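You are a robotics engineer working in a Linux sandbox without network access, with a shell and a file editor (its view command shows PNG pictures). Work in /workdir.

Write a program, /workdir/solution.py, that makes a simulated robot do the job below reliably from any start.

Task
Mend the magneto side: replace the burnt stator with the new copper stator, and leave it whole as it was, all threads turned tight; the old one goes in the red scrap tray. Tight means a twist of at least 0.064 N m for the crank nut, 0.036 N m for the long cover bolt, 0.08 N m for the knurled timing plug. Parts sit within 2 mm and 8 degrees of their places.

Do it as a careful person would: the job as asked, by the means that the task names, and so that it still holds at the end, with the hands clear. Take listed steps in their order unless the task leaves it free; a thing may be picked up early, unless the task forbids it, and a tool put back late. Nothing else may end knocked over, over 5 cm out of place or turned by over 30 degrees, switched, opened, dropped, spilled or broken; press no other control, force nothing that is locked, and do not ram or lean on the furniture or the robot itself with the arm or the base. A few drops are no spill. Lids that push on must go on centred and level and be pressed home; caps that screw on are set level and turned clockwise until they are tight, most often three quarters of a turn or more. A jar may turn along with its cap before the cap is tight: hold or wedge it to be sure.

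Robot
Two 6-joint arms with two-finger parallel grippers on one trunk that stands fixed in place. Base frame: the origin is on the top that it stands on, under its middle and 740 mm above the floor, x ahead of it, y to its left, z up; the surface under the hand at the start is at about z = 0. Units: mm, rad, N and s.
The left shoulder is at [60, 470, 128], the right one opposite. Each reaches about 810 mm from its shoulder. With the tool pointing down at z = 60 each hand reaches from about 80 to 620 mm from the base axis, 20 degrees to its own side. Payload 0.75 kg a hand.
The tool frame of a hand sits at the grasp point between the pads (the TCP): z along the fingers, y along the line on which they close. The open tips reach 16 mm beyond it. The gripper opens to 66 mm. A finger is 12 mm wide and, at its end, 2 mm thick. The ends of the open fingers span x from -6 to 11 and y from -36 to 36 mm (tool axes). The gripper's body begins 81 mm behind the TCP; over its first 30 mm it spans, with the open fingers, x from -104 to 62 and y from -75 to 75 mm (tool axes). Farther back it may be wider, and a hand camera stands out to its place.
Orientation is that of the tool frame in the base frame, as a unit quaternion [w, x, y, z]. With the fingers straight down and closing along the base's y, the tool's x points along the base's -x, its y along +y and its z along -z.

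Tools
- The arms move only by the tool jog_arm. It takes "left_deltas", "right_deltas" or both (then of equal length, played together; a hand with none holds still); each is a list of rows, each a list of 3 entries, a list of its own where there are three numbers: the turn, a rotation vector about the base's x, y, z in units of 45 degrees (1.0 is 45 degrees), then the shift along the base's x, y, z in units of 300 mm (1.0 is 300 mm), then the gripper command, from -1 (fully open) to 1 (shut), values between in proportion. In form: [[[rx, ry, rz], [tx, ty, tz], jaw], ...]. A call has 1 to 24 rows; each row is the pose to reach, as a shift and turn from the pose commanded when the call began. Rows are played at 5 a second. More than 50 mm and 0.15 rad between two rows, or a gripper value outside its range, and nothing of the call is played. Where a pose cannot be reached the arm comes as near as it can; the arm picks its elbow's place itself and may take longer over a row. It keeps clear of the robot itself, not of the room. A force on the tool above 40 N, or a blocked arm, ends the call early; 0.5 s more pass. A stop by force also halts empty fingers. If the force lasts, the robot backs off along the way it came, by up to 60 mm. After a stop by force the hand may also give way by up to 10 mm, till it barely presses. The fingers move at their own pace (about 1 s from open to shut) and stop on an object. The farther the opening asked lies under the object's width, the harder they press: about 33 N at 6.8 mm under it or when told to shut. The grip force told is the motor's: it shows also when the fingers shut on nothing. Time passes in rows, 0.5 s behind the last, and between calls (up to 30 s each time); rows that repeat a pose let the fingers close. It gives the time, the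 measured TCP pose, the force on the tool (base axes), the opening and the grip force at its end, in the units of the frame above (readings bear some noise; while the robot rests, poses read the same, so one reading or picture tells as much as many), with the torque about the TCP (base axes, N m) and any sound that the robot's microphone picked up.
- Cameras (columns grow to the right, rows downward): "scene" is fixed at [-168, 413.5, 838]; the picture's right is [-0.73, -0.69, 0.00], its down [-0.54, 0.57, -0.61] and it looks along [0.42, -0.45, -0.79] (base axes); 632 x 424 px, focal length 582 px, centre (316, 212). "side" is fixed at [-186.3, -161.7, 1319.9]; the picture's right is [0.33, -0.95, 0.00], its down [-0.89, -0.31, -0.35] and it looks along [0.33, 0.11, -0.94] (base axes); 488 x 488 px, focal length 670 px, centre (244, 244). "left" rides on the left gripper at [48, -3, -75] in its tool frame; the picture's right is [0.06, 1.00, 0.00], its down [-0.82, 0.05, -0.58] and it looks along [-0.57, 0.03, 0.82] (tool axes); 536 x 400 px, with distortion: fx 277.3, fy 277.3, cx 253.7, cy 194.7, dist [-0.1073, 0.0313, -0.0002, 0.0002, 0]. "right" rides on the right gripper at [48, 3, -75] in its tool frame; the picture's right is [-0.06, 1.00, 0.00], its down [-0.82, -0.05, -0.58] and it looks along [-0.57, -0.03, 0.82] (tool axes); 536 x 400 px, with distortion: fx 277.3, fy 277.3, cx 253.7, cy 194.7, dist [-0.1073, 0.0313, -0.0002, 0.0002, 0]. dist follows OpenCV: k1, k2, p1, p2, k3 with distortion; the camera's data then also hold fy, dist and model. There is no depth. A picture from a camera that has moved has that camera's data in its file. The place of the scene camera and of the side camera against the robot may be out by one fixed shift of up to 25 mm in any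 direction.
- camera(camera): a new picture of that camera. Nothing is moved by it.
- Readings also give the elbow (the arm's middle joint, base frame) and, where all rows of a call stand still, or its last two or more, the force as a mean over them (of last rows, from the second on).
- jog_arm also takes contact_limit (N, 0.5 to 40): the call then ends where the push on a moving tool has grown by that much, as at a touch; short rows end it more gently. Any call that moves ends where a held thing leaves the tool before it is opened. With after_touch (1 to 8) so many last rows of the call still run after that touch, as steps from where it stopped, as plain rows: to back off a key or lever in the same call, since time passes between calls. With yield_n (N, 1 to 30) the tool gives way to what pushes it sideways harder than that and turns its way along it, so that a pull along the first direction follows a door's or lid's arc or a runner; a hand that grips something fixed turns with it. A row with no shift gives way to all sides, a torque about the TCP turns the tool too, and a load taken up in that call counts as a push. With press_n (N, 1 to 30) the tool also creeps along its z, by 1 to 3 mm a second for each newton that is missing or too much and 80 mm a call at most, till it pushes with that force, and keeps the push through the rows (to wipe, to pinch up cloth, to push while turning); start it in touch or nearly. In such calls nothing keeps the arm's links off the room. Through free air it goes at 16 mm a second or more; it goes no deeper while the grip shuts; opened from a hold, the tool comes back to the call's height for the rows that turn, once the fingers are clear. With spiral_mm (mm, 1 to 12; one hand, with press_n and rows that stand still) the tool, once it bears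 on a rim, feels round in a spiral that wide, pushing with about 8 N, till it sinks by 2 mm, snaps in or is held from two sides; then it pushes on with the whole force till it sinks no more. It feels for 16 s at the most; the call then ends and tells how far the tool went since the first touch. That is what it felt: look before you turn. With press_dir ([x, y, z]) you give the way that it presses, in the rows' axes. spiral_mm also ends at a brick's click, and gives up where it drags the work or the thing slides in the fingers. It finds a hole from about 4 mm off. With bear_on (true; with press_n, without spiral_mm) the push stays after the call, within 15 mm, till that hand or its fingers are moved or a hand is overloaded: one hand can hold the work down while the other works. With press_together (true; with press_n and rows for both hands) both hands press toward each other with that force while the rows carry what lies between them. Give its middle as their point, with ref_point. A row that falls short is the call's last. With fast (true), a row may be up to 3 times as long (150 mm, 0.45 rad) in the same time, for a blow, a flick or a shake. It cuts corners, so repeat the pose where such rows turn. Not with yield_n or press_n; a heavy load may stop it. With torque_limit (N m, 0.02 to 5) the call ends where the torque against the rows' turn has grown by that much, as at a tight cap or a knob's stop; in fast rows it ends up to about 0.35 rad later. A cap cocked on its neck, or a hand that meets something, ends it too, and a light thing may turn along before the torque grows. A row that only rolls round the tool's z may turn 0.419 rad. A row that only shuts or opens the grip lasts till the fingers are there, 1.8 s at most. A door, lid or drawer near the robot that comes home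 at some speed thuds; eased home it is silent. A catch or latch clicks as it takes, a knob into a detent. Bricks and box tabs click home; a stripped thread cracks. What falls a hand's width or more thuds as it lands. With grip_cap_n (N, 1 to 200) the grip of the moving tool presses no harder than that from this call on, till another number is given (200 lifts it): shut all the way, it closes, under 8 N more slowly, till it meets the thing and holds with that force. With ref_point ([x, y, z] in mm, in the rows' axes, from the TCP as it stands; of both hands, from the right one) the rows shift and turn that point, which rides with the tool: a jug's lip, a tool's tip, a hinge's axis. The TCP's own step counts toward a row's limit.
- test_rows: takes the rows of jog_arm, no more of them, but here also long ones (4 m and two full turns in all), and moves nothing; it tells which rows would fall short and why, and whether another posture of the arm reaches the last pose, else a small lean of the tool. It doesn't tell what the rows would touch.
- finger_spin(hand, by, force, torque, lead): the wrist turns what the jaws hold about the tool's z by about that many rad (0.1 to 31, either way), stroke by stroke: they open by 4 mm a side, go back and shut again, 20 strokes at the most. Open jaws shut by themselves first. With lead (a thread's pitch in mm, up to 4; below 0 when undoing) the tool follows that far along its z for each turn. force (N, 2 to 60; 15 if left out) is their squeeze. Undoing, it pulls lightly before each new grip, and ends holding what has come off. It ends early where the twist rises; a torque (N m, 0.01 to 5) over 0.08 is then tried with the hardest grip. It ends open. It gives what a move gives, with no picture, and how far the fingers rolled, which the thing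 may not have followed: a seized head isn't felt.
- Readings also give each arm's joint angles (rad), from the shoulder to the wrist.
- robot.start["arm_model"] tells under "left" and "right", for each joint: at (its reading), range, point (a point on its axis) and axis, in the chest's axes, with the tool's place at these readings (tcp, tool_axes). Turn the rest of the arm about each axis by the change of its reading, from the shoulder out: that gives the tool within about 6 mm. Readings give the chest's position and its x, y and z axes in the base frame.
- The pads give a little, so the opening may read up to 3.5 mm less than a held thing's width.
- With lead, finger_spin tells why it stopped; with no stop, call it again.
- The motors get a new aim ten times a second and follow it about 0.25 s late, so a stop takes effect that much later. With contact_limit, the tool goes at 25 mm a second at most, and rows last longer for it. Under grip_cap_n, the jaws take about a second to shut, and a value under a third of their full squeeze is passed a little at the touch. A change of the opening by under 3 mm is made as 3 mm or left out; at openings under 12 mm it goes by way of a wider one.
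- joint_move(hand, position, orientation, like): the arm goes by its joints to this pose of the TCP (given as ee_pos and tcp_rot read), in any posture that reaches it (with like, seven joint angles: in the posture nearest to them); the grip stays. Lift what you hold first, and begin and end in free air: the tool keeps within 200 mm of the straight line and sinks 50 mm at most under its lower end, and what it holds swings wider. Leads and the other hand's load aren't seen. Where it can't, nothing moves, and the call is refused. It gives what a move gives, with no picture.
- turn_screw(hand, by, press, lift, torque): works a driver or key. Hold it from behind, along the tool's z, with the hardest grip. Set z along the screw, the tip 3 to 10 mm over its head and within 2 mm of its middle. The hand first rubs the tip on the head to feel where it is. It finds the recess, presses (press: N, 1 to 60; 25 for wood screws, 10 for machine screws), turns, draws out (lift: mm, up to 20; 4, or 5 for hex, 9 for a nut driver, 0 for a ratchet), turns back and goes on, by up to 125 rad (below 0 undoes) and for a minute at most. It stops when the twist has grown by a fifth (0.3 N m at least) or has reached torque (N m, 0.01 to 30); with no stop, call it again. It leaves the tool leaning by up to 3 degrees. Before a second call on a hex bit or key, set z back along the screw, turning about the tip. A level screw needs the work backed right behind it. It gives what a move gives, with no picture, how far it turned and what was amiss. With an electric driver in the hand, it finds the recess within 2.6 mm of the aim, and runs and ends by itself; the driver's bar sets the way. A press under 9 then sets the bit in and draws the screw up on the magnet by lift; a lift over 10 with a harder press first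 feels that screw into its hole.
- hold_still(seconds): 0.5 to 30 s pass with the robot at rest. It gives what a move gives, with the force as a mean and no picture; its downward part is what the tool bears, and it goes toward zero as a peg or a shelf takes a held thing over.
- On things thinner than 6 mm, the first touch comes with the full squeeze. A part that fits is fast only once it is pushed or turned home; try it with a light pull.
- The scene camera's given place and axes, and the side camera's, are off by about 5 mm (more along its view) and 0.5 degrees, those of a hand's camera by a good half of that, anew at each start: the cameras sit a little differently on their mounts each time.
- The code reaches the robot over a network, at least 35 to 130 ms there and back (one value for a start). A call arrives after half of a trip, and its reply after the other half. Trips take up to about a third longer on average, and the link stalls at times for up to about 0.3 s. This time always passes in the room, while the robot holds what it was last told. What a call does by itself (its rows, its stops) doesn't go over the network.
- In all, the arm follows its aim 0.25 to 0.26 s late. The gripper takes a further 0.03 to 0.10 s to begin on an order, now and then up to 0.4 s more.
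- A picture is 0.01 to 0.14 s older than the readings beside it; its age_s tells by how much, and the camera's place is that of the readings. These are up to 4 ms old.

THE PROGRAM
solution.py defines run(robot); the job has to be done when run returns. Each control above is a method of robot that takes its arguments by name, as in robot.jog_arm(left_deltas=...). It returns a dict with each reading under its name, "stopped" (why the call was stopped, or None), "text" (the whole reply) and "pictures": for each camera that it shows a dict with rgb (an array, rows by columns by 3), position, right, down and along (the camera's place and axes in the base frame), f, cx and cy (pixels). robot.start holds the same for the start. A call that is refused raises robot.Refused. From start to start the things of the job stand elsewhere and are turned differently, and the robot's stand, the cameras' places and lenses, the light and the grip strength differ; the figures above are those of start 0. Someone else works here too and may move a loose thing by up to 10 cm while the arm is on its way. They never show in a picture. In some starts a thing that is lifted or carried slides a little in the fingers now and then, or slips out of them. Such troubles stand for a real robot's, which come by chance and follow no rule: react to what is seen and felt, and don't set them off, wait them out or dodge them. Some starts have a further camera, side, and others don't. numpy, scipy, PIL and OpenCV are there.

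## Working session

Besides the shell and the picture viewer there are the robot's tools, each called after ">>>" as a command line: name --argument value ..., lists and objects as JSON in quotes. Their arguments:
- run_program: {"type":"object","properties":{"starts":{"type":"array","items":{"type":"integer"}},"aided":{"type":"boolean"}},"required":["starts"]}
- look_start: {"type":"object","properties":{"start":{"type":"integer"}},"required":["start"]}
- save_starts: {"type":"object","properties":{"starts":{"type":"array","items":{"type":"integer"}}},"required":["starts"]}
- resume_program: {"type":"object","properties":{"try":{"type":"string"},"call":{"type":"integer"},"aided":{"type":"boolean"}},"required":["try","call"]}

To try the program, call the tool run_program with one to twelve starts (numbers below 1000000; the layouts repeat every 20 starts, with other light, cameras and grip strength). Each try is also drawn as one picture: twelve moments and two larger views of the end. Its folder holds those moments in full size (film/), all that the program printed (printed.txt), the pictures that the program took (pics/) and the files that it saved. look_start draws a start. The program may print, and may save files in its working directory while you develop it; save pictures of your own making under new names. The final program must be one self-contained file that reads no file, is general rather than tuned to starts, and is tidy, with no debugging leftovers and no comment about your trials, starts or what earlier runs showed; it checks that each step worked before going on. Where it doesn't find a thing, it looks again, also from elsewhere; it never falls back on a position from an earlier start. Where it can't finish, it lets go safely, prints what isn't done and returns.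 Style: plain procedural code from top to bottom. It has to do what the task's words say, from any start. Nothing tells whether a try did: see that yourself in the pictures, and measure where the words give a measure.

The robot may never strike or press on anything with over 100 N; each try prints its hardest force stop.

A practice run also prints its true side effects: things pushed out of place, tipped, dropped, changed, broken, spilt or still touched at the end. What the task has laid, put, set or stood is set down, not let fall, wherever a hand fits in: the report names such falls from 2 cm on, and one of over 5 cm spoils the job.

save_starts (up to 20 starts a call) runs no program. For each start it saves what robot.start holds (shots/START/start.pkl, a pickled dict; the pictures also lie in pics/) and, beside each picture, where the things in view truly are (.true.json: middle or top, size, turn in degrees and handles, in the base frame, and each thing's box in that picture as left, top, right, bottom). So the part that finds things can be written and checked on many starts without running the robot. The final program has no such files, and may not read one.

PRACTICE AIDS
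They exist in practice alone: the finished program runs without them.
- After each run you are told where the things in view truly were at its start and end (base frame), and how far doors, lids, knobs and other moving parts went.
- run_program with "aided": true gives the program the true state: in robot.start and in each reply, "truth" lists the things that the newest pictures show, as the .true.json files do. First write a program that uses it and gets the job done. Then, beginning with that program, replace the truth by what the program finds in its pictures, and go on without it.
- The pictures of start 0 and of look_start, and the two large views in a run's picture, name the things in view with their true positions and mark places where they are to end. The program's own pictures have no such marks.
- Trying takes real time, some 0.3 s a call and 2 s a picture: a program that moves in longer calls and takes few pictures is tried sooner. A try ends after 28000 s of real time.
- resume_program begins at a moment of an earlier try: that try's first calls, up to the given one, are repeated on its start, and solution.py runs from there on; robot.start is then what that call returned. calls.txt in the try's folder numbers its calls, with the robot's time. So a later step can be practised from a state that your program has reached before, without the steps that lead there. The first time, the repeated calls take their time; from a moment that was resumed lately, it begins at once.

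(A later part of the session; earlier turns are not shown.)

```bash
cd /workdir; cat src/45_bench.py src/50_parts.py | tail -c +29501; cat src/55_threads.py src/60_job.py src/90_dev.py | head -c 25000
```

```text
def put_aside(part):
    if not part.placed:
        handle(world.arm, part, (np.eye(3), part.spot), lambda: set_down(world.arm, part.spot))


def thread_on(arm, part, guided, rest, slack, axes=np.eye(3)):
    """Lower the held part over the crank, from the height at which it is guided to that at which it rests."""
    travel(arm, *tool_at(part.grip, axes, part.seat, 118 + part.overhang - part.seat[2]))
    for attempt, offset in enumerate([np.zeros(3)] * 2 + list(circle(1.2, 0, 4))):
        if not part.small and check_hold(arm, False) > (5 if part.name == 'cover' else 9):
            break
        turned = spin((0, 0, 3, -3, 6, -6)[attempt] * DEG * (part.name == 'flywheel')) @ axes
        go(arm, *tool_at(part.grip, turned, part.seat + offset, guided + 8), within=1.2, height_within=3.0)
        go(arm, *tool_at(part.grip, turned, part.seat + offset, guided), within=0.6, height_within=2.5)
        note(' over', part.name, pose(arm)[0], true(part.name))
        p, R = tool_at(part.grip, turned, part.seat + offset, rest)
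        # The cover has to follow its bolts as they drop into their holes, or they rock it.
        height = plunge(arm, p, R) if part.name == 'cover' else lower(arm, p, R, 10)
        note(' rests', part.name, round(height, 1), pose(arm)[0], true(part.name))
        if height < slack:
            return
        glide(arm, *tool_at(part.grip, axes, part.seat, guided + 8), part.pace)
    lift_off(arm)
    set_down(arm, part.spot)
    raise Lost(f'the {part.name} does not go into its place as it is held')


# ---------------------------------------------------------------- threads

# For each kind: the TCP's height when it is tight, the pitch and the length of the thread, the opening
# to come with, the widths that the fingers may then show, their squeeze in N and the twist to reach in N m.
BOLT = Record(name='cover bolt', z=135, pitch=1.0, length=6.5, opening=20, widths=(8, 12), squeeze=22, twist=0.14)
NUT = Record(name='crank nut', z=115.5, pitch=1.25, length=7.2, opening=32, widths=(15, 19.5), squeeze=30, twist=0.19)
PLUG = Record(name='timing plug', z=145, pitch=0.0, length=0.0, opening=44, widths=(26, 31.5), squeeze=200, twist=0.2)
WRIST_STIFFNESS = 10.0


def stroke_ends(arm, p):
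    """The angles of the last joint at the clockwise and anticlockwise end of a stroke that clears the pole."""
    ends = []
    for way in (-arm.side, arm.side):
        angles = way * np.linspace(0, ROLL_END, 28)
        ends.append(angles[np.cumprod([clears_pole(p, upright(arm, p, angle)) for angle in angles]).sum() - 1])
    return ends


def come_over(arm, p):
    """Come above a head with open fingers and check the calibration there."""
    jaws(arm, 66)
    travel(arm, p + 45 * UP, leaning(arm, p + 45 * UP, upright(arm, p)))
    sight_engine(arm)


def take_head(arm, kind, p, angle, squeeze):
    """Roll back to the start of a stroke and shut the middle of the pads on a head."""
    R = upright(arm, p, angle)
    for attempt in range(4):
        if arm.width < kind.widths[0]:
            rise(arm, 25)
        jaws(arm, kind.opening)
        roll(arm, angle)
        at = p - 2 * R[:, 0]
        if pose(arm)[0][2] > p[2] + 15:
            go(arm, at + 14 * UP, R, within=1.5, height_within=2.5)
            glide(arm, at, R)
        settle(arm, at, R, 1.0, 1.3)
        jaws(arm, 0, grip_cap_n=squeeze)
        if kind.widths[0] < arm.width < kind.widths[1]:
            return
        note('MISS', kind.name, arm.width, pose(arm)[0], at)
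        p = p + (1 if arm.width > kind.widths[1] else -1) * UP
        leave_head(arm, kind)
        come_over(arm, p)
    raise Stuck(f'the fingers do not find the {kind.name}')


def leave_head(arm, kind):
    if arm.width > kind.widths[0]:
        jaws(arm, kind.opening)
    rise(arm, 35)
    roll(arm, 0)


def unscrew(arm, kind, middle):
    """Undo a thread stroke by stroke until a light pull shows that it is free. Ends holding the head."""
    low = middle + kind.z * UP
    tight_end, loose_end = stroke_ends(arm, low)
    come_over(arm, low)
    undone = 0.0
    for _ in range(24):
        take_head(arm, kind, low + min(undone, kind.length) * UP, tight_end, 200)
        roll(arm, loose_end)
        if arm.width < kind.widths[0]:
            continue
        undone += kind.pitch * abs(arm.q[5] - tight_end) / (2 * np.pi)
        if undone > kind.length + 0.5 * kind.pitch:
            z = pose(arm)[0][2]
            rise(arm, 8)
            note('pull', kind.name, round(undone, 1), round(pose(arm)[0][2] - z, 1), arm.width, true(kind.name))
            if pose(arm)[0][2] > z + 4.5 and kind.widths[0] < arm.width:
                return
            swing(arm, arm.q)
    raise Stuck(f'the {kind.name} does not come free')


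def wring(arm, kind):
    """Turn on in small steps until the wrist's lag shows the wanted twist. Whether it got there."""
    for _ in range(10):
        roll(arm, arm.aim[5] - arm.side * 0.01)
        twist = arm.side * (arm.q[5] - arm.aim[5]) * WRIST_STIFFNESS
        note(' twist', round(twist, 2), DEV.last[arm.name + '_moment'][2], arm.width, arm.q[5] / DEG)
        if not kind.widths[0] < arm.width < kind.widths[1]:
            break
        if twist > kind.twist:
            roll(arm, arm.q[5])
            return True
    return False


def tighten(arm, kind, middle):
    """Do a thread up stroke by stroke until it has run in and takes the wanted twist."""
    low = middle + kind.z * UP
    tight_end, loose_end = stroke_ends(arm, low)
    left = kind.length
    for _ in range(20):
        take_head(arm, kind, low + max(left, 0) * UP, loose_end if kind.length else 0, kind.squeeze)
        begun = arm.q[5]
        stopped = not kind.length or roll(arm, tight_end, 0.4 if left > 1.7 else 0.15, torque_limit=0.08)['stopped']
        left -= kind.pitch * abs(arm.q[5] - begun) / (2 * np.pi)
        if stopped and arm.width > kind.widths[0] and wring(arm, kind):
            note('tight', kind.name, 'left', round(left, 1), true(kind.name))
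            leave_head(arm, kind)
            if left > 2:
                raise Stuck(f'the {kind.name} jams before it has run in')
            return
    raise Stuck(f'the {kind.name} does not get tight')


# ---------------------------------------------------------------- the job

TRAY_PATCHES = [(square(50, 8), RED, 1), (square(50, 8), BENCH, -1), (square(72, 20), RED, -1),
                (square(72, 20), BENCH, 1), *edge_patches(lambda eye: visible([square(62, 22)], eye))]


def spot_tray(shot, near, radius, step):
    """The likeliest place of the scrap tray in a picture, leaving out what a held stator hides."""
    if shot.arm.held:
        shot = without(shot, circle(44, -8, 16) + pose(shot.arm)[0])
    return search(shot, TRAY_PATCHES, near * FLAT, radius, step, np.arange(0, 90, 5) * DEG)[0]


def survey(robot):
    """Calibrate the arms, map the bench, find the tray and the new stator and choose places for the parts."""
    begin(robot)
    find_engine(robot.start)
    for arm in world.arms:
        overlook(arm, 0)
    shots, parts = [], world.parts
    for arm in world.arms:
        shots += calibrate(arm)
        for degrees in (70, 35, -30, 0):
            overlook(arm, degrees)
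            shots.append(shoot(arm, True))
        arm.parked = True
    map_bench(shots)
    tray = max((spot_tray(shot, shot.t, 280, 4) for shot in shots), key=lambda guess: guess.score)
    yaws = np.arange(0, 360, 10) * DEG
    copper = max((search(shot, COPPER_PATCHES, shot.t * FLAT, 280, 4, yaws)[0] for shot in shots),
                 key=lambda guess: guess.score)
    note('tray', tray.t, tray.score, 'copper', copper.t, copper.score, true('red tray'), true('copper'))
    if tray.score < 0.4 or copper.score < 0.25:
        raise Stuck('the scrap tray or the copper stator was not found')
    world.tray = parts.burnt.spot = tray.t
    parts.copper.t = parts.copper.spot = copper.t
    parts.copper.placed = True
    world.room = np.minimum(world.room, around(tray.t) - 75)
    empty = np.where(around(copper.t) < 90, np.minimum(FROM_ENGINE, world.headroom), world.room)
    world.room = np.minimum(world.room, around(copper.t) - 45)
    choose_spots([parts.washer, parts.nut, parts.flywheel, parts.cover], [tray.t, copper.t])
    world.room = np.float32(empty)


def bolts_in_turn():
    """The bolts, with those first that the other arm than the one for the crank has to turn."""
    return sorted(BOLTS, key=lambda bolt: nearest_arm(bolt) is world.arm)


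def undo_bolts():
    """The loose bolts stay in their sleeves in the cover."""
    for bolt in bolts_in_turn():
        arm = nearest_arm(bolt)
        unscrew(arm, BOLT, bolt)
        rise(arm, -7)
        leave_head(arm, BOLT)


def take_off_cover():
    put_aside(world.parts.cover)
    world.outline = open_engine_outline
    jaws(world.arm, 66)
    world.overviews = take_overviews()


def take_off_nut():
    arm, nut = world.arm, world.parts.nut
    unscrew(arm, NUT, CRANK)
    shut_on(arm, nut, choose_grip(arm, nut, [(np.eye(3), nut.spot)]))
    nut.mounted = False
    put_aside(nut)


def find_tray(arm):
    for angle in (0, 2, -2):
        tray = spot_tray(look_at(arm, world.tray, 300, angle, CRANK), world.tray, 200, 2)
        note('tray', tray.t, tray.score, true('red tray'))
        if tray.score > (0.3 if arm.held else 0.5):
            world.tray = world.parts.burnt.spot = tray.t
            return
    raise Stuck('the scrap tray was not found')


def scrap_burnt_stator():
    arm, stator = nearest_arm(world.tray), world.parts.burnt

    def deliver():
        for _ in range(3):
            travel(arm, *tool_at(stator.grip, np.eye(3), world.tray, 32))
            tray = spot_tray(shoot(arm), world.tray, 130, 2)
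            note('tray', tray.t, tray.score, true('red tray'))
            if tray.score > 0.15 and span(tray.t - world.tray) < 22:
                break
            find_tray(arm)
        set_down(arm, world.tray + 4 * UP)
        rise(arm, 20)
        if not spot_part(shoot(arm), stator, [(world.tray + 4 * UP, 22)], False):
            raise Lost('the burnt stator does not lie in the tray')

    jaws(arm, 66)
    find_tray(arm)
    handle(arm, stator, (np.eye(3), world.tray), deliver)


def fit_copper_stator():
    stator = world.parts.copper
    arm = nearest_arm(stator.t)

    def deliver():
        world.snapped = False
        thread_on(arm, stator, 19, 1, 3)
        q = arm.q
        for newtons in (8, 12, 15, 18, 21, 24):
            if not world.snapped:
                reply = press(arm, q, newtons)
                note(' press', newtons, pose(arm)[0], reply[arm.name + '_force'], true('copper'))
        if not world.snapped:
            raise Stuck('the copper stator does not snap home')
        let_go_in_place(arm, stator)

    grip = choose_grip(arm, stator, [(np.eye(3), stator.seat)])
    jaws(arm, 66)
    travel(arm, *tool_at(grip, np.eye(3), stator.seat, 55))
    sight_engine(arm)
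    handle(arm, stator, (np.eye(3), stator.seat), deliver)


def let_go_in_place(arm, part):
    release(arm, part.opening)
    rise(arm, 45)
    jaws(arm, 66)
    if not lies_at(arm, part, np.eye(3), part.seat):
        raise Lost(f'the {part.name} does not sit in its place')
    part.R, part.t, part.mounted = np.eye(3), part.seat, True


def refit(part, guided):
    def deliver():
        thread_on(world.arm, part, guided, 0, 3)
        let_go_in_place(world.arm, part)

    handle(world.arm, part, (np.eye(3), part.seat), deliver)


def refit_flywheel():
    refit(world.parts.flywheel, 33)


def refit_washer():
    """The washer may catch on the thread, down which it slides once it is let go. A pinch shows it in place."""
    arm, washer = world.arm, world.parts.washer

    def deliver():
        thread_on(arm, washer, 18, 0, 14)
        release(arm, washer.opening)
        for height in (0.5, 1.3, -0.3, 2.1):
            go(arm, *tool_at(washer.grip, np.eye(3), washer.seat, height), height_within=0.7)
            jaws(arm, 0)
            note(' pinch', arm.width, pose(arm)[0], true('washer'))
            there = washer.widths[0] < arm.width < washer.widths[1]
            jaws(arm, washer.opening)
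            if there:
                washer.t, washer.mounted = washer.seat, True
                return rise(arm, 40)
        raise Lost('the washer is not on the crank')

    handle(arm, washer, (np.eye(3), washer.seat), deliver)


def refit_nut():
    arm, nut = world.arm, world.parts.nut

    def deliver():
        axes = upright(arm, CRANK, stroke_ends(arm, CRANK)[1]) @ nut.grip.R.T
        thread_on(arm, nut, 8.8, 0, 4.8, spin(heading(axes[:, 0])))
        release(arm, 24)

    handle(arm, nut, (np.eye(3), nut.seat), deliver)
    tighten(arm, NUT, CRANK)


def refit_cover():
    refit(world.parts.cover, 15)
    world.outline = closed_engine_outline


def tighten_bolts():
    for bolt in bolts_in_turn():
        come_over(nearest_arm(bolt), bolt + BOLT.z * UP)
        tighten(nearest_arm(bolt), BOLT, bolt)


def tighten_plug():
    come_over(world.arm, PLUG.z * UP)
    tighten(world.arm, PLUG, CRANK)


def stand_clear():
    """Set down what is still held, open the fingers and take both hands away."""
    for arm in world.arms:
        if arm.held and span(pose(arm)[0]) > 20:
            p, R = tool_at(arm.held.grip, np.eye(3), arm.held.spot)
            travel(arm, p + 25 * UP, R)
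            lower(arm, p, R, 14)
        release(arm, max(arm.width, 40))
        if pose(arm)[0][2] < 180:
            rise(arm, 40)
        park(arm)


def run(robot):
    world.parts = parts = make_parts()
    steps = [('survey the bench', lambda: survey(robot)),
             ('undo the cover bolts', undo_bolts),
             ('take off the cover', take_off_cover),
             ('take off the crank nut', take_off_nut),
             ('take off the washer', lambda: put_aside(parts.washer)),
             ('take off the flywheel', lambda: put_aside(parts.flywheel)),
             ('put the burnt stator in the scrap tray', scrap_burnt_stator),
             ('fit the copper stator', fit_copper_stator),
             ('refit the flywheel', refit_flywheel),
             ('refit the washer', refit_washer),
             ('refit and tighten the crank nut', refit_nut),
             ('refit the cover', refit_cover),
             ('tighten the cover bolts', tighten_bolts),
             ('tighten the timing plug', tighten_plug)]
    done = 0
    try:
        for name, step in steps:
            note('==', name)
            step()
            done += 1
        print('The stator is replaced and the engine is whole again.')
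    except (Stuck, Lost, robot.Refused) as trouble:
        note('STUCK', trouble)
        print(f'Stopped because {trouble}. Not done:', '; '.join(name for name, _ in steps[done:]))
    try:
        if done:
            stand_clear()
    except (Stuck, Lost, robot.Refused) as trouble:
        print(f'The hands are not clear, because {trouble}.')

# ==== development only
import pickle, sys, os, traceback, zlib
np.set_printoptions(precision=2, suppress=True, linewidth=200)
DEV = Record(calls=0, truth=None, clock=0, out=None, last=None)
def note(*a):
    print('[%d %.0f]' % (DEV.calls, DEV.clock), *[round(float(x), 2) if isinstance(x, (float, np.floating)) else x for x in a], file=DEV.out, flush=True)
def dev_load(folder):
    out = []
    with open(folder + '/rec.pkl', 'rb') as f:
        while True:
            try: out.append(pickle.load(f))
            except EOFError: return out
class DevEnd(BaseException): pass
class DevRobot:
    def __init__(self, robot, resume=None):
        self.robot = robot; self.old = dev_load('/workdir/runs/' + resume[0])[:resume[1] + 1] if resume else []
        self.Refused = robot.Refused if robot else type('Refused', (Exception,), {})
        self.f = open('rec.pkl', 'wb') if robot else None
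        self.start = self.old[0][2] if resume else robot.start
        DEV.calls = 0; DEV.truth = self.start.get('truth'); DEV.crank = ([np.array(t['centre']) * FLAT for t in DEV.truth or [] if 'plug' in t['name']] + [None])[0]
        if robot: pickle.dump(('start', {}, self.start), self.f)
    def __getattr__(self, name):
        def f(**k):
            DEV.calls += 1
            if DEV.calls < len(self.old):
                n, k, r = self.old[DEV.calls]
                if n != name: raise RuntimeError('replay differs at %d: %s for %s' % (DEV.calls, name, n))
            elif self.robot is None: raise DevEnd()
            else:
                try: r = getattr(self.robot, name)(**k)
                except self.Refused as e: r = {'refused': str(e)}
            if self.f: pickle.dump((name, k, r), self.f); self.f.flush()
            if 'refused' in r: note('REFUSED', name, r['refused']); raise self.Refused(r['refused'])
            DEV.truth = r.get('truth', DEV.truth); DEV.clock = r.get('clock', DEV.clock); DEV.last = r
            if r.get('stopped') and 'torque' not in r['stopped']: note('STOP', r['stopped'][:110])
            for l in r['text'].split('\n'):
                if 'heard' in l or 'out of reach' in l or 'leant' in l: note(l[:150])
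            return r
        return f
def true(name):
    if DEV.crank is None: return ''
    return ' '.join('T%s y%d t%d' % (np.round(np.array(t['centre']) - DEV.crank).astype(int).tolist(), wrap(t['yaw'] + 90, 360), t['tilt']) for t in DEV.truth or [] if name.split()[-1] in t['name'] and name.split()[0] in t['name'] and 'centre' in t and not (name == 'cover' and 'bolt' in t['name']))
real_run = run
def run(robot):
    DEV.out = open('log.txt', 'w')
    try: real_run(DevRobot(robot, RESUME))
    except Exception: traceback.print_exc(file=DEV.out); print('CRASH', traceback.format_exc()[-300:])
```

```bash
cd /workdir; cat src/30_vision.py src/40_calib.py | head -c 29900
```

```text
# ---------------------------------------------------------------- pictures

# Edges are sought in three channels: brightness, red against green, yellow against blue.
CHANNELS = np.array([[0.35, 0.5, 0.15], [1.6, -1.6, 0], [0.5, 0.5, -1]], np.float32)
ANY, BRIGHT, DARK = (0, 0, 0), (1, 0, 0), (-1, 0, 0)
BENCH, METAL, COPPER, RED, GREEN, YELLOW, EDGES = range(7)


def camera_place(picture):
    axes = np.array([picture['right'], picture['down'], picture['along']]).T
    return nearest_rotation(axes), np.array(picture['position'], float)


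def make_shot(picture, camera, R, t, learn):
    """A picture with its place, its edge channels and, for each material, how well each pixel fits it."""
    rgb = np.array(picture['rgb'], np.float32)
    level = np.log(cv2.GaussianBlur(rgb, (0, 0), 1.0) + 8)
    red, blue = level[..., 0] - level[..., 1], level[..., 2] - level[..., 1]
    greenish = (red + blue < -0.16) & (red < 0.05) & (blue < -0.03) & (level[..., 1] > 4.0)
    tints = world.tints.setdefault(camera, [(-0.1, -0.17)])
    if learn and greenish.sum() > 8000:
        tints += [(np.median(red[greenish]), np.median(blue[greenish]))] * 2
    bench_red, bench_blue = np.median(tints, 0)
    red, blue = red - bench_red, blue - bench_blue
    materials = np.dstack([
        ramp(blue, 0.10, 0.05) * ramp(blue, -0.16, -0.10) * ramp(red, 0.36, 0.26) * ramp(red, -0.25, -0.15),
        ramp(red + blue, 0.06, 0.15) * ramp(blue, -0.08, -0.02) * ramp(red, 0.45, 0.35),
        ramp(red, 0.3, 0.5) * ramp(blue, -0.1, -0.3),
        ramp(red, 0.5, 0.8) * ramp(blue, -0.5, -0.35),
        ramp(red, -0.15, -0.35),
        ramp(red, 0.1, 0.2) * ramp(blue, -0.25, -0.5)]).astype(np.float32)
    return Record(R=R, t=t, focal=np.array([picture['f'], picture.get('fy', picture['f'])]),
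                  centre=np.array([picture['cx'], picture['cy']]), dist=picture.get('dist', np.zeros(5)),
                  channels=cv2.GaussianBlur(rgb / 255, (0, 0), 0.7) @ CHANNELS.T, materials=materials,
                  tint=np.dstack([red, blue]).astype(np.float32), clear=np.ones(rgb.shape[:2], np.float32))


def without(shot, *outlines):
    """A picture in which the hulls of these sets of points are not looked at."""
    clear = shot.clear.copy()
    for points in outlines:
        cv2.fillConvexPoly(clear, cv2.convexHull(np.int32(project(shot, points))), 0)
    return Record(**{**vars(shot), 'clear': clear})


def fixed_shot(picture, camera):
    R, t = camera_place(picture)
    return make_shot(picture, camera, world.axes.T @ R, (t - world.origin) @ world.axes, True)


def shoot(arm, learn=False):
    """A picture from a hand."""
    picture = call('camera', camera=arm.name)['pictures'][arm.name]
    shot = make_shot(picture, arm.name, *lens_pose(arm, arm.q, arm.calibration), learn)
    shot.arm, shot.q, shot.width = arm, arm.q, arm.width
    mask_fingers(shot, *pose(arm), 7 if len(arm.views) > 5 else 21)
    return shot


def mask_fingers(shot, p, R, margin):
    height, width = shot.clear.shape
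    for way in (-1, 1):
        inner, outer, along_inner, along_outer = finger_edges(way, shot.width)
        corners = np.array([inner + 60 * along_inner, inner, outer, outer + 38 * along_outer])
        root, *middle, knuckle = project(shot, corners @ R.T + p)
        border = width / 2 + way * width
        outline = [[root[0], height], root, *middle, knuckle, [border, knuckle[1] + way * 18], [border, height]]
        cv2.fillPoly(shot.clear, [np.round(outline).astype(np.int32)], 0)
    shot.clear = cv2.erode(shot.clear, np.ones((margin, margin), np.uint8))


def finger_edges(way, width):
    """A fingertip's far inner and near outer corner and the ways of their edges, in the tool frame."""
    return (np.array([-1.76, way * width / 2, 16]), np.array([8.16, way * (width / 2 + 1.86), 16]),
            np.array([-0.352, way * 0.097, -1]), np.array([0.201, way * 0.435, -1]))


def project(shot, points):
    """The pixels of points; those behind or far beside the camera land outside the picture."""
    seen = (points - shot.t) @ shot.R
    xy = seen[..., :2] / np.maximum(seen[..., 2:], 1)
    xy /= np.maximum(1, np.linalg.norm(xy, axis=-1, keepdims=True) / 2)
    k1, k2, p1, p2 = shot.dist[:4]
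    r2 = (xy ** 2).sum(-1, keepdims=True)
    xy = xy * (1 + k1 * r2 + k2 * r2 ** 2) + 2 * xy[..., :1] * xy[..., 1:] * [p1, p2] + (r2 + 2 * xy ** 2) * [p2, p1]
    return xy * shot.focal + shot.centre


def sample(image, pixels, blend=cv2.INTER_LINEAR):
    """An image's values at these pixels; zero outside it."""
    flat = pixels.reshape(-1, 2).astype(np.float32)
    rows = np.pad(flat, ((0, -len(flat) % 256), (0, 0))).reshape(-1, 256, 2)
    values = cv2.remap(image, rows, None, blend).reshape((-1,) + image.shape[2:])
    return values[:len(flat)].reshape(pixels.shape[:-1] + image.shape[2:])


def level_grid(middle, half, step, z):
    """Points of a level square round a middle, indexed by x and then y."""
    offsets = np.arange(-half, half + 1) * step
    x, y = np.meshgrid(middle[0] + offsets, middle[1] + offsets, indexing='ij')
    return np.dstack([x, y, np.full(x.shape, float(z))])


def edge_field(shot, pixels):
    """The direction of the edge at each of a grid of pixels, as a complex number of twice its angle."""
    image = sample(shot.channels, pixels)
    slope = cv2.Sobel(image, -1, 0, 1, scale=0.25) + 1j * cv2.Sobel(image, -1, 1, 0, scale=0.25)
    field = (slope ** 2).sum(2) / ((np.abs(slope) ** 2).sum(2) + 0.02 ** 2)
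    return field * cv2.erode(sample(shot.clear, pixels), np.ones((3, 3)))


def search(shot, patches, near, radius, step, yaws, count=1):
    """The likeliest places and yaws, with their scores, of a thing given as (rows, material, weight) patches."""
    half = int(np.ceil(radius / step))
    size, pad = 2 * half + 1, int(max(span(rows.T).max() for rows, _, _ in patches) / step) + 1
    scores, full = np.zeros((len(yaws), size, size), np.float32), 0
    for rows, material, weight in patches:
        pixels = project(shot, level_grid(near, half + pad, step, near[2] + rows[0, 2]))
        if material == EDGES:
            layers = edge_field(shot, pixels) * np.exp(-2j * np.pi * np.arange(12) / 12)[:, None, None]
        else:
            layers = [cv2.GaussianBlur(sample((shot.materials[..., material] - 0.4) * shot.clear, pixels), (0, 0), 0.7)]
        layers = [np.float32(layer.real * weight / len(rows)) for layer in layers]
        full += weight if material == EDGES else max(0.6 * weight, -0.4 * weight)
        for total, yaw in zip(scores, yaws):
            cells = np.rint((rows[:, :3] @ spin(yaw).T)[:, :2] / step).astype(int) + pad
            ways = np.rint((rows[:, -1] + yaw) / np.pi * len(layers)).astype(int) % len(layers)
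            for (i, j), way in zip(cells, ways):
                total += layers[way][i:i + size, j:j + size]
    best, guesses = scores.max(0) / full, []
    for _ in range(count):
        i, j = np.unravel_index(best.argmax(), best.shape)
        guesses.append(Record(score=best[i, j], R=spin(yaws[scores[:, i, j].argmax()]),
                              t=near + np.array([i - half, j - half, 0]) * step))
        cv2.circle(best, (int(j), int(i)), int(12 / step), -1, -1)
    return guesses


def edge_patches(outline, R=np.eye(3)):
    """An outline, turned so and seen from above, as patches of points and edge directions: one for each height."""
    points, _, tangents, _ = (rows @ R.T for rows in outline(250 * UP @ R))
    rows = np.c_[points, heading(tangents.T) + np.pi / 2][np.abs(tangents[:, 2]) < 0.8]
    levels = np.round(rows[:, 2] / 4)
    return [(rows[levels == level], EDGES, np.mean(levels == level)) for level in np.unique(levels)]


def find_edges(shot, points, normals, tangents, contrast, within):
    """For each model point the strongest fitting edge near it: its pixel, its normal, whether seen and found."""
    pixels = project(shot, points)
    along = project(shot, points + 0.1 * tangents) - pixels
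    along /= np.linalg.norm(along, axis=1)[:, None] + 1e-12
    across = along[:, ::-1] * [1, -1]
    across *= np.sign(((project(shot, points + 0.1 * normals) - pixels) * across).sum(1))[:, None]
    offsets = np.arange(-within - 1, within + 1.01, 0.5)
    strips = (pixels[:, None, None] + offsets[:, None, None] * across[:, None, None]
              + np.array([-1.2, 0, 1.2])[:, None] * along[:, None, None])
    profile = sample(shot.channels, strips, cv2.INTER_CUBIC).mean(2)
    fall, offsets = profile[:, :-2] - profile[:, 2:], offsets[1:-1]
    signed = np.maximum(0, np.einsum('nsc,nc->ns', fall, contrast))
    strength = np.where(np.any(contrast, axis=1)[:, None], signed, np.linalg.norm(fall, axis=2))
    peaks = (strength[:, 1:-1] > strength[:, :-2]) & (strength[:, 1:-1] >= strength[:, 2:])
    merit = peaks * strength[:, 1:-1] / (1 + (offsets[1:-1] / within) ** 2)
    k, each = merit.argmax(1) + 1, np.arange(len(points))
    before, peak, after = strength[each, k - 1], strength[each, k], strength[each, k + 1]
    shift = offsets[k] + np.clip(0.25 * (before - after) / np.minimum(before - 2 * peak + after, -1e-9), -0.5, 0.5)
    edges = pixels + shift[:, None] * across
    inside = np.all((pixels > within + 2) & (pixels < np.array(shot.clear.shape[::-1]) - within - 3), axis=1)
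    seen = inside & (sample(shot.clear, pixels) > 0.9)
    return edges, across, seen, seen & (merit.max(1) > 0) & (peak > 0.01) & (sample(shot.clear, edges) > 0.5)


def fit(shot, outline, R0, t0, spread, ranges=(6, 4, 3, 2, 2)):
    """Move a thing from its guessed pose, within the given spread, until its outline lies on the edges."""
    R, t, stiffness = R0, t0, 1 / np.array(spread) ** 2
    for within in ranges:
        points, normals, tangents, contrast = outline((shot.t - t) @ R)
        edges, across, seen, found = find_edges(shot, points @ R.T + t, normals @ R.T, tangents @ R.T, contrast, within)
        for _ in range(3):
            levers = points @ R.T
            pixels = project(shot, levers + t)
            miss = ((pixels - edges) * across).sum(1)
            slope = np.array([((project(shot, levers + t + 0.01 * axis) - pixels) * across).sum(1) / 0.01
                              for axis in np.eye(3)]).T
            J = np.hstack([slope, np.cross(levers, slope)])
            weight = found / (1 + (miss / (within / 3.5)) ** 2) / (within / 3) ** 2
            information = J.T @ (J * weight[:, None])
            strayed = np.r_[t - t0, turn_vector(R @ R0.T)]
            step = -np.linalg.solve(information + np.diag(stiffness), J.T @ (weight * miss) + stiffness * strayed)
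            R, t = turn(step[3:]) @ R, t + step[:3]
    count = int((found & (np.abs(miss) < 1)).sum())
    return Record(R=R, t=t, information=information, count=count, share=count / max(seen.sum(), 1),
                  whole=count / len(points))


# ---------------------------------------------------------------- shapes of the things

def circle(radius, z, count, middle=(0, 0)):
    return np.array([polar(radius, degrees, z) for degrees in np.arange(count) * 360 / count]) + [*middle[:2], 0]


def rim(radius, z, count, contrast=ANY, middle=(0, 0)):
    """Rows of point, outward normal, tangent and contrast for a level circle."""
    normals = circle(1, 0, count)
    return np.hstack([circle(radius, z, count, middle), normals, np.cross(UP, normals), np.tile(contrast, (count, 1))])


def side(a, b, count, contrast=ANY, normal=None):
    """The same for a straight edge, which has the thing on its left unless a normal is given."""
    a, b = np.array(a, float), np.array(b, float)
    tangent = (b - a) / np.linalg.norm(b - a)
    normal = np.cross(tangent, UP) if normal is None else normal
    return np.array([[*(a + (b - a) * (i + 0.5) / count), *normal, *tangent, *contrast] for i in range(count)])


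def square(half, z):
    """The same for the middle parts of the sides of a level square."""
    return np.vstack([side(R @ [half, -0.7 * half, z], R @ [half, 0.7 * half, z], 8)
                      for R in (spin(degrees * DEG) for degrees in range(0, 360, 90))])


def facing(rows, eye):
    """For each row, how much its side is turned toward the eye: the sine of that angle."""
    sight = eye - rows[:, :3]
    return (sight * rows[:, 3:6]).sum(1) / np.linalg.norm(sight, axis=1)


def far(rows, eye, slack=0.05):
    return rows[facing(rows, eye) < slack]


def near(rows, eye, slack=0.05):
    return rows[facing(rows, eye) > slack]


def visible(edges, eye, posts=()):
    """Split rows into their four parts, without those that upright posts (x, y, radius, low, high) hide."""
    rows = np.vstack(edges)
    for x, y, radius, low, high in posts:
        sight, off = eye - rows[:, :3], rows[:, :2] - [x, y]
        first, last = (np.clip((z - rows[:, 2]) / sight[:, 2], 0, 1) for z in (low, high))
        share = np.clip(-(off * sight[:, :2]).sum(1) / (sight[:, :2] ** 2).sum(1), first, last)
        rows = rows[(rows[:, 2] > high - 2) | (span((off + share[:, None] * sight[:, :2]).T) > radius)]
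    return np.hsplit(rows, 4)


CASE = np.array([(-91.73, 55.82), (-93.71, -60.08), (-73.65, -149.88), (-19.83, -177.96), (61.73, -171.92),
                 (95.77, -60.16), (91.58, 61.77), (34.38, 99.97), (-30.09, 99.57)])
SWITCH, SPROCKET, COIL = (-45, -125), (25, -132), (58, 0)
DOWELS = [(-70.21, 40.44), (64.0, 49.68)]
CASE_POSTS = [(*SPROCKET, 28, 62, 72), (*SPROCKET, 14, 62, 84), (*SWITCH, 11, 52, 71)]
OPEN_POSTS = [(0, 0, 51, 56, 82), (0, 0, 15, 82, 110), (*COIL, 12, 50, 78)]
BOLTS = [polar(80, degrees) for degrees in (92, 212, 332)]
CASE_RIM = np.vstack([side([*a, 0], [*b, 0], 4) for a, b in zip(CASE, np.roll(CASE, -1, 0))])
ENGINE_PATCHES = [(CASE_RIM[:, :3] - 10 * CASE_RIM[:, 3:6] + 50 * UP, METAL, 2),
                  (CASE_RIM[:, :3] + 14 * CASE_RIM[:, 3:6] + 35 * UP, METAL, -2),
                  (circle(4, 72, 4, SWITCH), GREEN, 1), (circle(10, 85, 8, SPROCKET), YELLOW, 1)]


def beyond_case(points):
    """How far points lie outside the case's outline; below zero within it."""
    return (points @ CASE_RIM[:, 3:6].T - (CASE_RIM[:, :3] * CASE_RIM[:, 3:6]).sum(1)).max(-1)


def case_edges(eye):
    """The case shows its upper rim on the far side and its lower rim on the near side."""
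    edges = [far(rim(9.61, 72.77, 16, (0, -1, 0), SWITCH), eye), far(rim(12.18, 86, 20, (0, 0, 1), SPROCKET), eye),
             rim(6.96, 86.9, 14, (0.3, 0, -1), SPROCKET)]
    edges += [rim(3.75, 53.9, 10, DARK, hole) for hole in ((-75.22, -85.03), (69.85, -98.28), (49.77, -160.24))]
    for a, b in zip(CASE, np.roll(CASE, -1, 0)):
        length = np.linalg.norm(b - a)
        along = (b - a) / length
        outward = np.array([along[1], -along[0]])
        toward = (eye[:2] - a) @ outward
        if not -8 < toward < 25:
            z, out = (21.9, 1.49 * outward) if toward > 0 else (48.7, 0)
            edges.append(side([*(a + 7 * along + out), z], [*(b - 7 * along + out), z], int(length / 5), (0.3, 1, 0)))
    return edges


def closed_engine_outline(eye):
    edges = case_edges(eye) + [far(rim(68.96, 113.4, 60), eye), rim(14.68, 138.96, 24)]
    posts = [(0, 0, 70, 52, 110), (0, 0, 22, 117, 128), (0, 0, 16, 128, 139)]
    posts += [(*at, 10, 52, 75) for at in DOWELS] + [(*bolt[:2], 9, 52, 124) for bolt in BOLTS]
    return visible(edges + [rim(5.19, 124, 12, ANY, bolt) for bolt in BOLTS], eye, CASE_POSTS + posts)


def open_engine_outline(eye):
    edges = case_edges(eye) + [rim(71.26, 60.35, 60, (0, -1, 0)), rim(66.85, 60.35, 60, (0, 1, 0))]
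    edges += [rim(3.25, 59.73, 10, DARK, bolt) for bolt in BOLTS] + [rim(3.32, 70.19, 10, DARK, at) for at in DOWELS]
    return visible(edges, eye, CASE_POSTS + OPEN_POSTS)


def cover_outline(eye):
    return visible([far(rim(68.96, 53.4, 60), eye), rim(14.68, 78.96, 24)], eye)


def loose_heads_outline(eye):
    return visible([rim(5.19, 73, 12, ANY, bolt) for bolt in BOLTS], eye)


def flywheel_outline(eye):
    edges = [rim(49.76, 24.72, 60, (0, 0, 1)), rim(24.02, 27.54, 30, (-0.3, 0, -1))]
    edges += [rim(2.37, 27.96, 6, BRIGHT, polar(20.06, degrees)) for degrees in range(0, 360, 60)]
    for way in (-1, 1):
        edges += [rim(3.66, 24.72, 12, (-0.5, 0, -1), (way * 33.12, 0)),
                  side([way * 2.13, -31, 24.72], [way * 2.13, -46, 24.72], 12, (0.3, 0, -1), (way, 0, 0))]
    return visible(edges, eye, [(0, 0, 15, 28, 38), (0, 0, 6, 38, 54)])


def stator_outline(eye):
    edges = [rim(16.45, 11.12, 24), rim(21.89, 11.12, 30)]
    edges += [rim(4.68, 12.1, 10, ANY, polar(26.11, degrees)) for degrees in (60, 180, 300)]
    for degrees in range(30, 360, 60):
        R = spin(degrees * DEG)
        for way, radius in ((1, 39.28), (-1, 35.99)):
            edges += [side(R @ [radius, -way * 9, 12.74], R @ [radius, way * 9, 12.74], 7, BRIGHT),
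                      side(R @ [25, way * 7.42, 7.83], R @ [34, way * 7.42, 7.83], 4, ANY, R @ [0, way, 0])]
    return visible(edges, eye)


def nut_outline(eye):
    """The nut is known from all sides, since it tumbles if it falls."""
    corners, flange, above = circle(9.94, 11.1, 6), rim(10.65, 0.8, 30), eye[2] / np.linalg.norm(eye)
    hexagon = np.vstack([side(a, b, 5) for a, b in zip(corners, np.roll(corners, -1, 0))])
    edges = [hexagon if above > 0.1 else near(hexagon, eye, -0.4 * above), flange if above < -0.1 else near(flange, eye)]
    if abs(above) > 0.3:
        edges.append(rim(5.32, 11.1 * (above > 0), 20, DARK))
    if abs(above) < 0.7:
        edges += [near(side(corner, corner - 8 * UP, 5, ANY, corner * FLAT / 10), eye, -0.3) for corner in corners]
    return visible(edges, eye)


def washer_outline(eye):
    metal, hole = (0.1, 1, -0.6), (-0.1, -1, 0.6)
    edges = [far(rim(12.4, 2.4, 36, metal), eye), near(rim(12.4, 0.3, 36, metal), eye),
             far(rim(5.4, 0.3, 20, hole), eye), near(rim(5.4, 2.4, 20, hole), eye)]
    return visible(edges, eye)


def finger_outline(width):
    edges = []
    for way in (-1, 1):
        inner, outer, along_inner, along_outer = finger_edges(way, width)
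        edges += [side(outer + 2 * along_outer, outer + 18 * along_outer, 10, DARK, UP),
                  side(inner + [1, 0, 0], inner + [9, 0, 0], 6, DARK, (0, -way, 0)),
                  side(inner + 2 * along_inner, inner + 25 * along_inner, 10, DARK, (0, -way, 0))]
    return lambda eye: visible(edges, eye)


# ---------------------------------------------------------------- finding the engine and calibrating the arms

FREE_SIGHT = np.array([-np.sin(15 * DEG), 0, np.cos(15 * DEG)])
# Views of the engine: the point looked at, the distance, the roll and the outward lean in degrees.
CALIBRATION_VIEWS = [((0, -40, 60), 330, 0, 10), ((0, -20, 60), 300, -0.6, 30), ((5, -30, 60), 280, -1.3, 0),
                     ((5, -30, 60), 280, 1.3, 0), ((10, -50, 60), 230, 0.6, 0), ((0, -10, 60), 240, 2.6, 0),
                     ((0, -10, 60), 240, -2.6, 0)]


def overlook(arm, degrees, radius=240, z=320):
    """Swing to a high place on the arm's own side, at this bearing from straight ahead toward the middle."""
    p = shoulder(arm) + polar(radius, -arm.side * degrees, z) @ world.axes
    swing(arm, readings_for(arm, p, upright(arm, p)))


def leaning(arm, p, R):
    """These tool axes, leant outward as far as it takes to keep the elbow well bent at p."""
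    across = np.cross(UP, p - shoulder(arm)) / reach(arm, p)
    for degrees in range(0, 60, 2):
        leant = turn(-across * degrees * DEG) @ R
        if stretch(arm, p, leant) < 570:
            break
    return leant


def view_pose(arm, target, distance, angle, lean=0):
    """A tool pose whose camera sees the target in the part of its picture that is free of the fingers."""
    across = np.cross(UP, target - shoulder(arm)) / reach(arm, target)
    for degrees in range(lean, 60, 2):
        R = turn(-across * degrees * DEG) @ upright(arm, target, angle)
        p = target - R @ (distance * FREE_SIGHT + arm.lens_t)
        if np.allclose(leaning(arm, p, R), R):
            break
    return p, R


def engine_in(shot, near, radius, yaws):
    """The closed engine in a picture whose own place is known only roughly."""
    guess = search(shot, ENGINE_PATCHES, near, radius, 4, yaws * DEG)[0]
    scale = shot.focal[0] / np.linalg.norm(shot.t - guess.t)
    spread, ranges = [15, 15, 15] + [0.01 if scale < 0.85 else 0.06] * 2 + [0.06], (8, 6, 4, 3, 2, 2)
    fits = [fit(shot, closed_engine_outline, spin(degrees * DEG) @ guess.R, guess.t + z * UP, spread, ranges)
            for degrees in (-4, 0, 4) for z in (0, 10)]
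    return max(fits, key=lambda found: found.count)


def find_engine(start):
    """Set the frame of all places on the engine, from the first picture that shows it."""
    def pictures():
        yield from (fixed_shot(picture, name) for name, picture in start['pictures'].items() if 'dist' not in picture)
        for arm in world.arms:
            overlook(arm, 0)
        yield fixed_shot(call('camera', camera='scene')['pictures']['scene'], 'scene')
        for arm in world.arms:
            for degrees in (40, 70):
                overlook(arm, degrees, 400)
                yield shoot(arm, True)
            overlook(arm, 0)

    for shot in pictures():
        found = engine_in(shot, np.array([250.0, 0, 0]), 250, np.arange(0, 360, 3))
        if found.share > 0.75 and found.count > 100:
            world.origin, world.axes = found.t * FLAT, spin(heading(found.R[:, 0]))
            return
    raise Stuck('the engine was not found')


def sight_engine(arm):
    """Take a picture, fit the engine in it and let that improve the arm's calibration. None if it does not fit."""
    shot = shoot(arm, len(arm.views) < 6)
    guess, spread = Record(R=np.eye(3), t=np.zeros(3)), [5] * 3 + [0.03] * 3
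    if len(arm.views) < 4:
        guess = engine_in(shot, np.zeros(3), 90, np.arange(-12, 13, 2))
    found = fit(shot, world.outline, guess.R, guess.t, spread, (5, 3, 2, 2))
    note('sight', arm.name, len(arm.views), found.count, round(found.share, 2), found.t, turn_vector(found.R) / DEG)
    if found.count < 45 or found.share < 0.55:
        return None
    doubt = np.linalg.inv(found.information + np.diag(1 / np.array(spread) ** 2)) * 2
    whitener = np.linalg.inv(np.linalg.cholesky(doubt + np.diag([0.25 ** 2] * 3 + [0.0012 ** 2] * 3)))
    arm.views.append((arm.q, shot.R.T @ found.R, (found.t - shot.t) @ shot.R, whitener))
    recalibrate(arm)
    return shot


def recalibrate(arm):
    """Find the calibration with which all views, and above all the newest, put the engine at the origin."""
    def misses(calibration):
        rows = []
        for q, R_seen, t_seen, whitener in arm.views:
            R, t = lens_pose(arm, q, calibration)
            rows.append(whitener @ np.r_[R @ t_seen + t, turn_vector(R @ R_seen)])
        return np.array(rows)

    for round_ in range(4):
        miss = misses(arm.calibration)
        J = np.array([(misses(arm.calibration + 1e-4 * step) - miss).ravel() / 1e-4 for step in np.diag(arm.spread)]).T
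        weight = np.repeat(1 / (1 + (miss ** 2).sum(1) / 25 * (round_ > 0)), 6)
        weight[-6:] *= max(1, len(miss) / 3)
        strayed = (arm.calibration - arm.expected) / arm.spread
        step = np.linalg.solve(J.T @ (J * weight[:, None]) + np.eye(18), J.T @ (weight * miss.ravel()) + strayed)
        arm.calibration = arm.calibration - step * arm.spread


def measure_fingers(arm, shots):
    """Views of the engine do not tell how far the fingertips lie before the camera; their own edges do."""
    shifts = []
    for shot in shots:
        shot = Record(**{**vars(shot), 'clear': np.ones_like(shot.clear)})
        shot.R, shot.t = turn(arm.calibration[LENS_TURN]) @ arm.lens_R, arm.lens_t + arm.calibration[LENS_SHIFT]
        fits = [fit(shot, finger_outline(shot.width), np.eye(3), z * UP, [0.5, 0.5, 4] + [1e-4] * 3, (5, 3, 2))
                for z in (-5, 0, 5)]
        best = max(fits, key=lambda found: found.count)
        if best.share > 0.6:
            shifts.append(best.t)
    note('fingers', arm.name, len(shifts), np.median(shifts, 0), np.std(shifts, 0))
    if not shifts:
        raise Stuck(f'the {arm.name} camera does not show its fingers')
    arm.expected[8], arm.spread[8] = arm.calibration[8] - np.median(shifts, 0)[2], 0.05
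    recalibrate(arm)


def calibrate(arm):
    """Look at the engine from several sides until the arm's errors are known. Gives the pictures."""
    shots = []
    for attempt in range(2):
        for target, distance, angle, lean in CALIBRATION_VIEWS:
            p, R = view_pose(arm, np.array(target) + attempt * 20 * UP, distance, angle, lean)
            if clears_pole(p, R):
                swing(arm, readings_for(arm, p, R))
                shots.append(sight_engine(arm))
        shots = [shot for shot in shots if shot]
        if len(shots) >= 6:
            measure_fingers(arm, shots)
            return shots
    raise Stuck(f'the {arm.name} camera does not get a clear view of the engine')


def begin(robot):
    world.robot, world.tints, world.outline, world.snapped = robot, {}, closed_engine_outline, False
    world.origin, world.axes = np.zeros(3), np.eye(3)
    world.arms = [make_arm(robot.start, name) for name in ('left', 'right')]
    take_readings(robot.start)
    for arm in world.arms:
        swing(arm, arm.q)
```

```bash
cd /workdir; cat dev/drop_hook.py; cat /tmp/w/dl.sh; for s in 200 203 205 210; do echo == $s; tail -12 runs/043_start$s/log.txt | cut -c1-170; done | head -70
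```

```text
# ==== experiment: let go of the held part on its way, as a stand-in for a slip, and see whether it is picked up again
import zlib
HOOK = Record(at=None, rng=None)
plain_call = call
def call(control, **k):
    arm = [a for a in getattr(world, 'arms', []) if a.held and a.name + '_deltas' in k]
    if HOOK.at is None or control != 'jog_arm' or not arm: return plain_call(control, **k)
    arm = arm[0]; key = arm.name + '_deltas'; rows = k[key]; p0 = pose(arm)[0]
    beyond = [i for i, r in enumerate(rows) if span(p0 + np.array(r[1]) * 300 @ world.axes) > HOOK.at]
    if not beyond: return plain_call(control, **k)
    HOOK.at = None; i = beyond[0]; wide = float(np.clip(1 - (arm.width + 9) / 33, -1, 1))
    rows = rows[:i + 2]
    for r in rows[i:]: r[2] = wide
    plain_call(control, **{key: rows})
    still = [[0, 0, 0], [0, 0, 0]]
    plain_call('jog_arm', **{key: [still + [wide]] * 3})
    reply = plain_call('jog_arm', **{key: [still + [1.0]]})
    note('DROP', arm.held.name, pose(arm)[0], true(arm.held.name))
    return {**reply, 'stopped': 'dropped'}

def drop_test(arm, part, count):
    try:
        for i in range(count):
            def deliver():
                if tries[0]:
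                    tries[0] = 0
                    travel(arm, *tool_at(part.grip, np.eye(3), CRANK, 118 + part.overhang))
                    HOOK.at = HOOK.rng.uniform(5, 0.9 * span(target))
                    travel(arm, *tool_at(part.grip, np.eye(3), target, 118 + part.overhang))
                    HOOK.at = None
                set_down(arm, part.spot * FLAT + (4 * UP if 'burnt' in part.name else 0))
            tries = [1]
            if part.small and not world.parts.flywheel.mounted: refit_flywheel()
            target = part.spot * FLAT
            handle(arm, part, (np.eye(3), part.spot), deliver)
            note('RECOVERED', part.name, true(part.name))
    except (Stuck, world.robot.Refused) as trouble:
        note('FAILED', part.name, trouble, true(part.name)); HOOK.at = None
        release(arm, 66); rise(arm, 30)
        return False
    return True

def run(robot):
    world.parts = parts = make_parts()
    seed = zlib.crc32(repr(robot.start['left_ee_pos']).encode()) + SEED; HOOK.rng = np.random.default_rng(seed)
    try:
        survey(robot); undo_bolts(); take_off_cover(); arm = world.arm
        if seed % 6 == 0 and not drop_test(arm, parts.cover, 2): return
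        take_off_nut(); put_aside(parts.washer); drop_test(arm, parts.washer, 4) and drop_test(arm, parts.nut, 3)
        pass
        pass
    except (Stuck, Lost, robot.Refused) as trouble:
        note('STUCK', trouble)
SEED = 2
#!/bin/bash
# summary of a drop batch
for d in /workdir/runs/$1_*; do echo "--- ${d##*_}"; grep -h "DROP\|RECOVERED\|FAILED\|STUCK\|Error\|STOP\|REFUSED\|leant" $d/log.txt | sed 's/; the commanded.*//; s/  */ /g' | cut -c1-120; done
== 200
[408 700]  guess washer [ 73.09 224.81   0.18] 0.0 t 0 0.36 0.3 17 False
[408 700]  guess washer [ 71.12 223.9    4.01] 0.0 t 0 0.32 0.27 15 False
[410 704]  guess washer [ 81.47 200.79   5.14] -0.0 t 0 0.57 0.57 32 False
[410 704]  guess washer [ 60.09 155.19   4.03] -0.0 t 0 0.32 0.32 18 False
[413 713]  guess washer [  3.01 159.75   0.3 ] -0.0 t 0 0.4 0.4 22 False
[413 713]  guess washer [-248.08  -57.31   -0.46] 0.0 t 0 0.12 0.12 7 False
[431 753]  change [ 9.  25.5 82.5] 0.08 T[-4, 24, 90] y26 t33
[433 757]  guess washer [-3.77 23.43 86.96] -58.9 t 15 0.88 0.88 49 True
[433 757]  guess washer [-3.62 22.56 83.75] -30.4 t 10 0.86 0.86 48 True
[433 757] found washer [-3.77 23.43 86.96] -58.9 t 15 T[-4, 24, 90] y26 t33
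[433 757]  grip [ 0.41 -0.23 -0.88] 30 16.0
[433 757] FAILED washer the washer has fallen where the hand cannot get at it T[-4, 24, 90] y26 t33
== 203
[717 1151]  guess washer [ 32.3  230.09   1.49] -0.0 t 0 0.52 0.52 29 False
[717 1151]  guess washer [ 52.04 184.    -0.06] 0.0 t 0 0.25 0.25 14 False
[719 1156]  guess washer [ 55.77 183.49   4.17] -0.0 t 0 0.16 0.12 7 False
[722 1164]  guess washer [ 32.13 228.9    5.29] 0.0 t 0 0.46 0.46 26 False
[722 1164]  guess washer [ 52.27 181.94   4.35] 0.0 t 0 0.29 0.29 16 False
[739 1202]  change [-79.5  82.    0. ] 0.09 
[748 1224]  change [-13.5 -32.   82.5] 0.09 
[751 1229]  guess washer [-11.76 -27.11  83.19] 30.0 t 7 0.85 0.85 47 True
[751 1229]  guess washer [-11.61 -27.94  86.74] -60.8 t 30 0.82 0.82 46 True
[751 1229] found washer [-11.76 -27.11  83.19] 30.0 t 7 T[-12, -27, 85] y159 t174
[751 1229]  grip [ 0.1   0.19 -0.98] 120 16.9
[751 1229] FAILED washer the washer has fallen where the hand cannot get at it T[-12, -27, 85] y159 t174
== 205
[738 1136] DROP crank nut [-94.05  37.32 136.91] T[-24, 27, 88] y155 t180
[739 1137] LOST the crank nut left the fingers [-93.93  37.05 136.96] T[-24, 27, 88] y155 t180
[748 1150]  guess crank nut [-21.02 231.66   0.22] 47.2 t 0 0.52 0.51 32 False
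[748 1150]  guess crank nut [-22.72 229.07   3.94] 47.8 t 0 0.45 0.44 28 False
[751 1159]  guess crank nut [-42.87 287.28   2.27] 22.4 t 0 0.5 0.5 32 False
[751 1159]  guess crank nut [-28.46 286.77   4.61] 9.5 t 0 0.33 0.27 17 False
[768 1197]  change [-20.   28.   82.5] 0.09 
[770 1201]  guess crank nut [-23.81  26.85  92.6 ] -165.0 t 178 1.0 1.0 50 True
[770 1201]  guess crank nut [-23.83  24.25  93.45] -174.1 t 92 0.56 0.56 36 False
[770 1201] found crank nut [-23.81  26.85  92.6 ] -165.0 t 178 T[-24, 27, 88] y155 t180
[770 1201]  grip [-0.35 -0.61 -0.71] -30 12.7
[770 1201] FAILED crank nut the crank nut has fallen where the hand cannot get at it T[-24, 27, 88] y155 t180
== 210
[403 713]  guess washer [  60.45 -267.57   -0.94] -0.0 t 0 0.39 0.39 22 False
[406 722]  guess washer [-71.78 278.83   3.8 ] -0.0 t 0 0.51 0.41 23 False
[406 722]  guess washer [-71.07 223.71   4.32] 0.0 t 0 0.34 0.34 19 False
[423 762]  change [110.5  23.5   0. ] 0.08 T[-16, -16, 90] y-5 t33
[438 798]  change [ 242.5 -274.5    0. ] 0.07 T[-16, -16, 90] y-5 t33
[445 812]  guess washer [ 228.73 -287.15    0.9 ] 46.0 t 13 0.48 0.48 27 False
[448 820]  change [-15.5 -28.5  82.5] 0.07 T[-16, -16, 90] y-5 t33
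[451 826]  guess washer [-16.32 -15.36  88.32] 28.6 t 20 0.89 0.89 50 True
[451 826]  guess washer [-16.1  -15.11  84.47] -30.0 t 3 0.86 0.86 48 True
[451 826] found washer [-16.32 -15.36  88.32] 28.6 t 20 T[-16, -16, 90] y-5 t33
[451 826]  grip [-0.16  0.15 -0.98] 166 13.3
[451 826] FAILED washer the washer has fallen where the hand cannot get at it T[-16, -16, 90] y-5 t33
```

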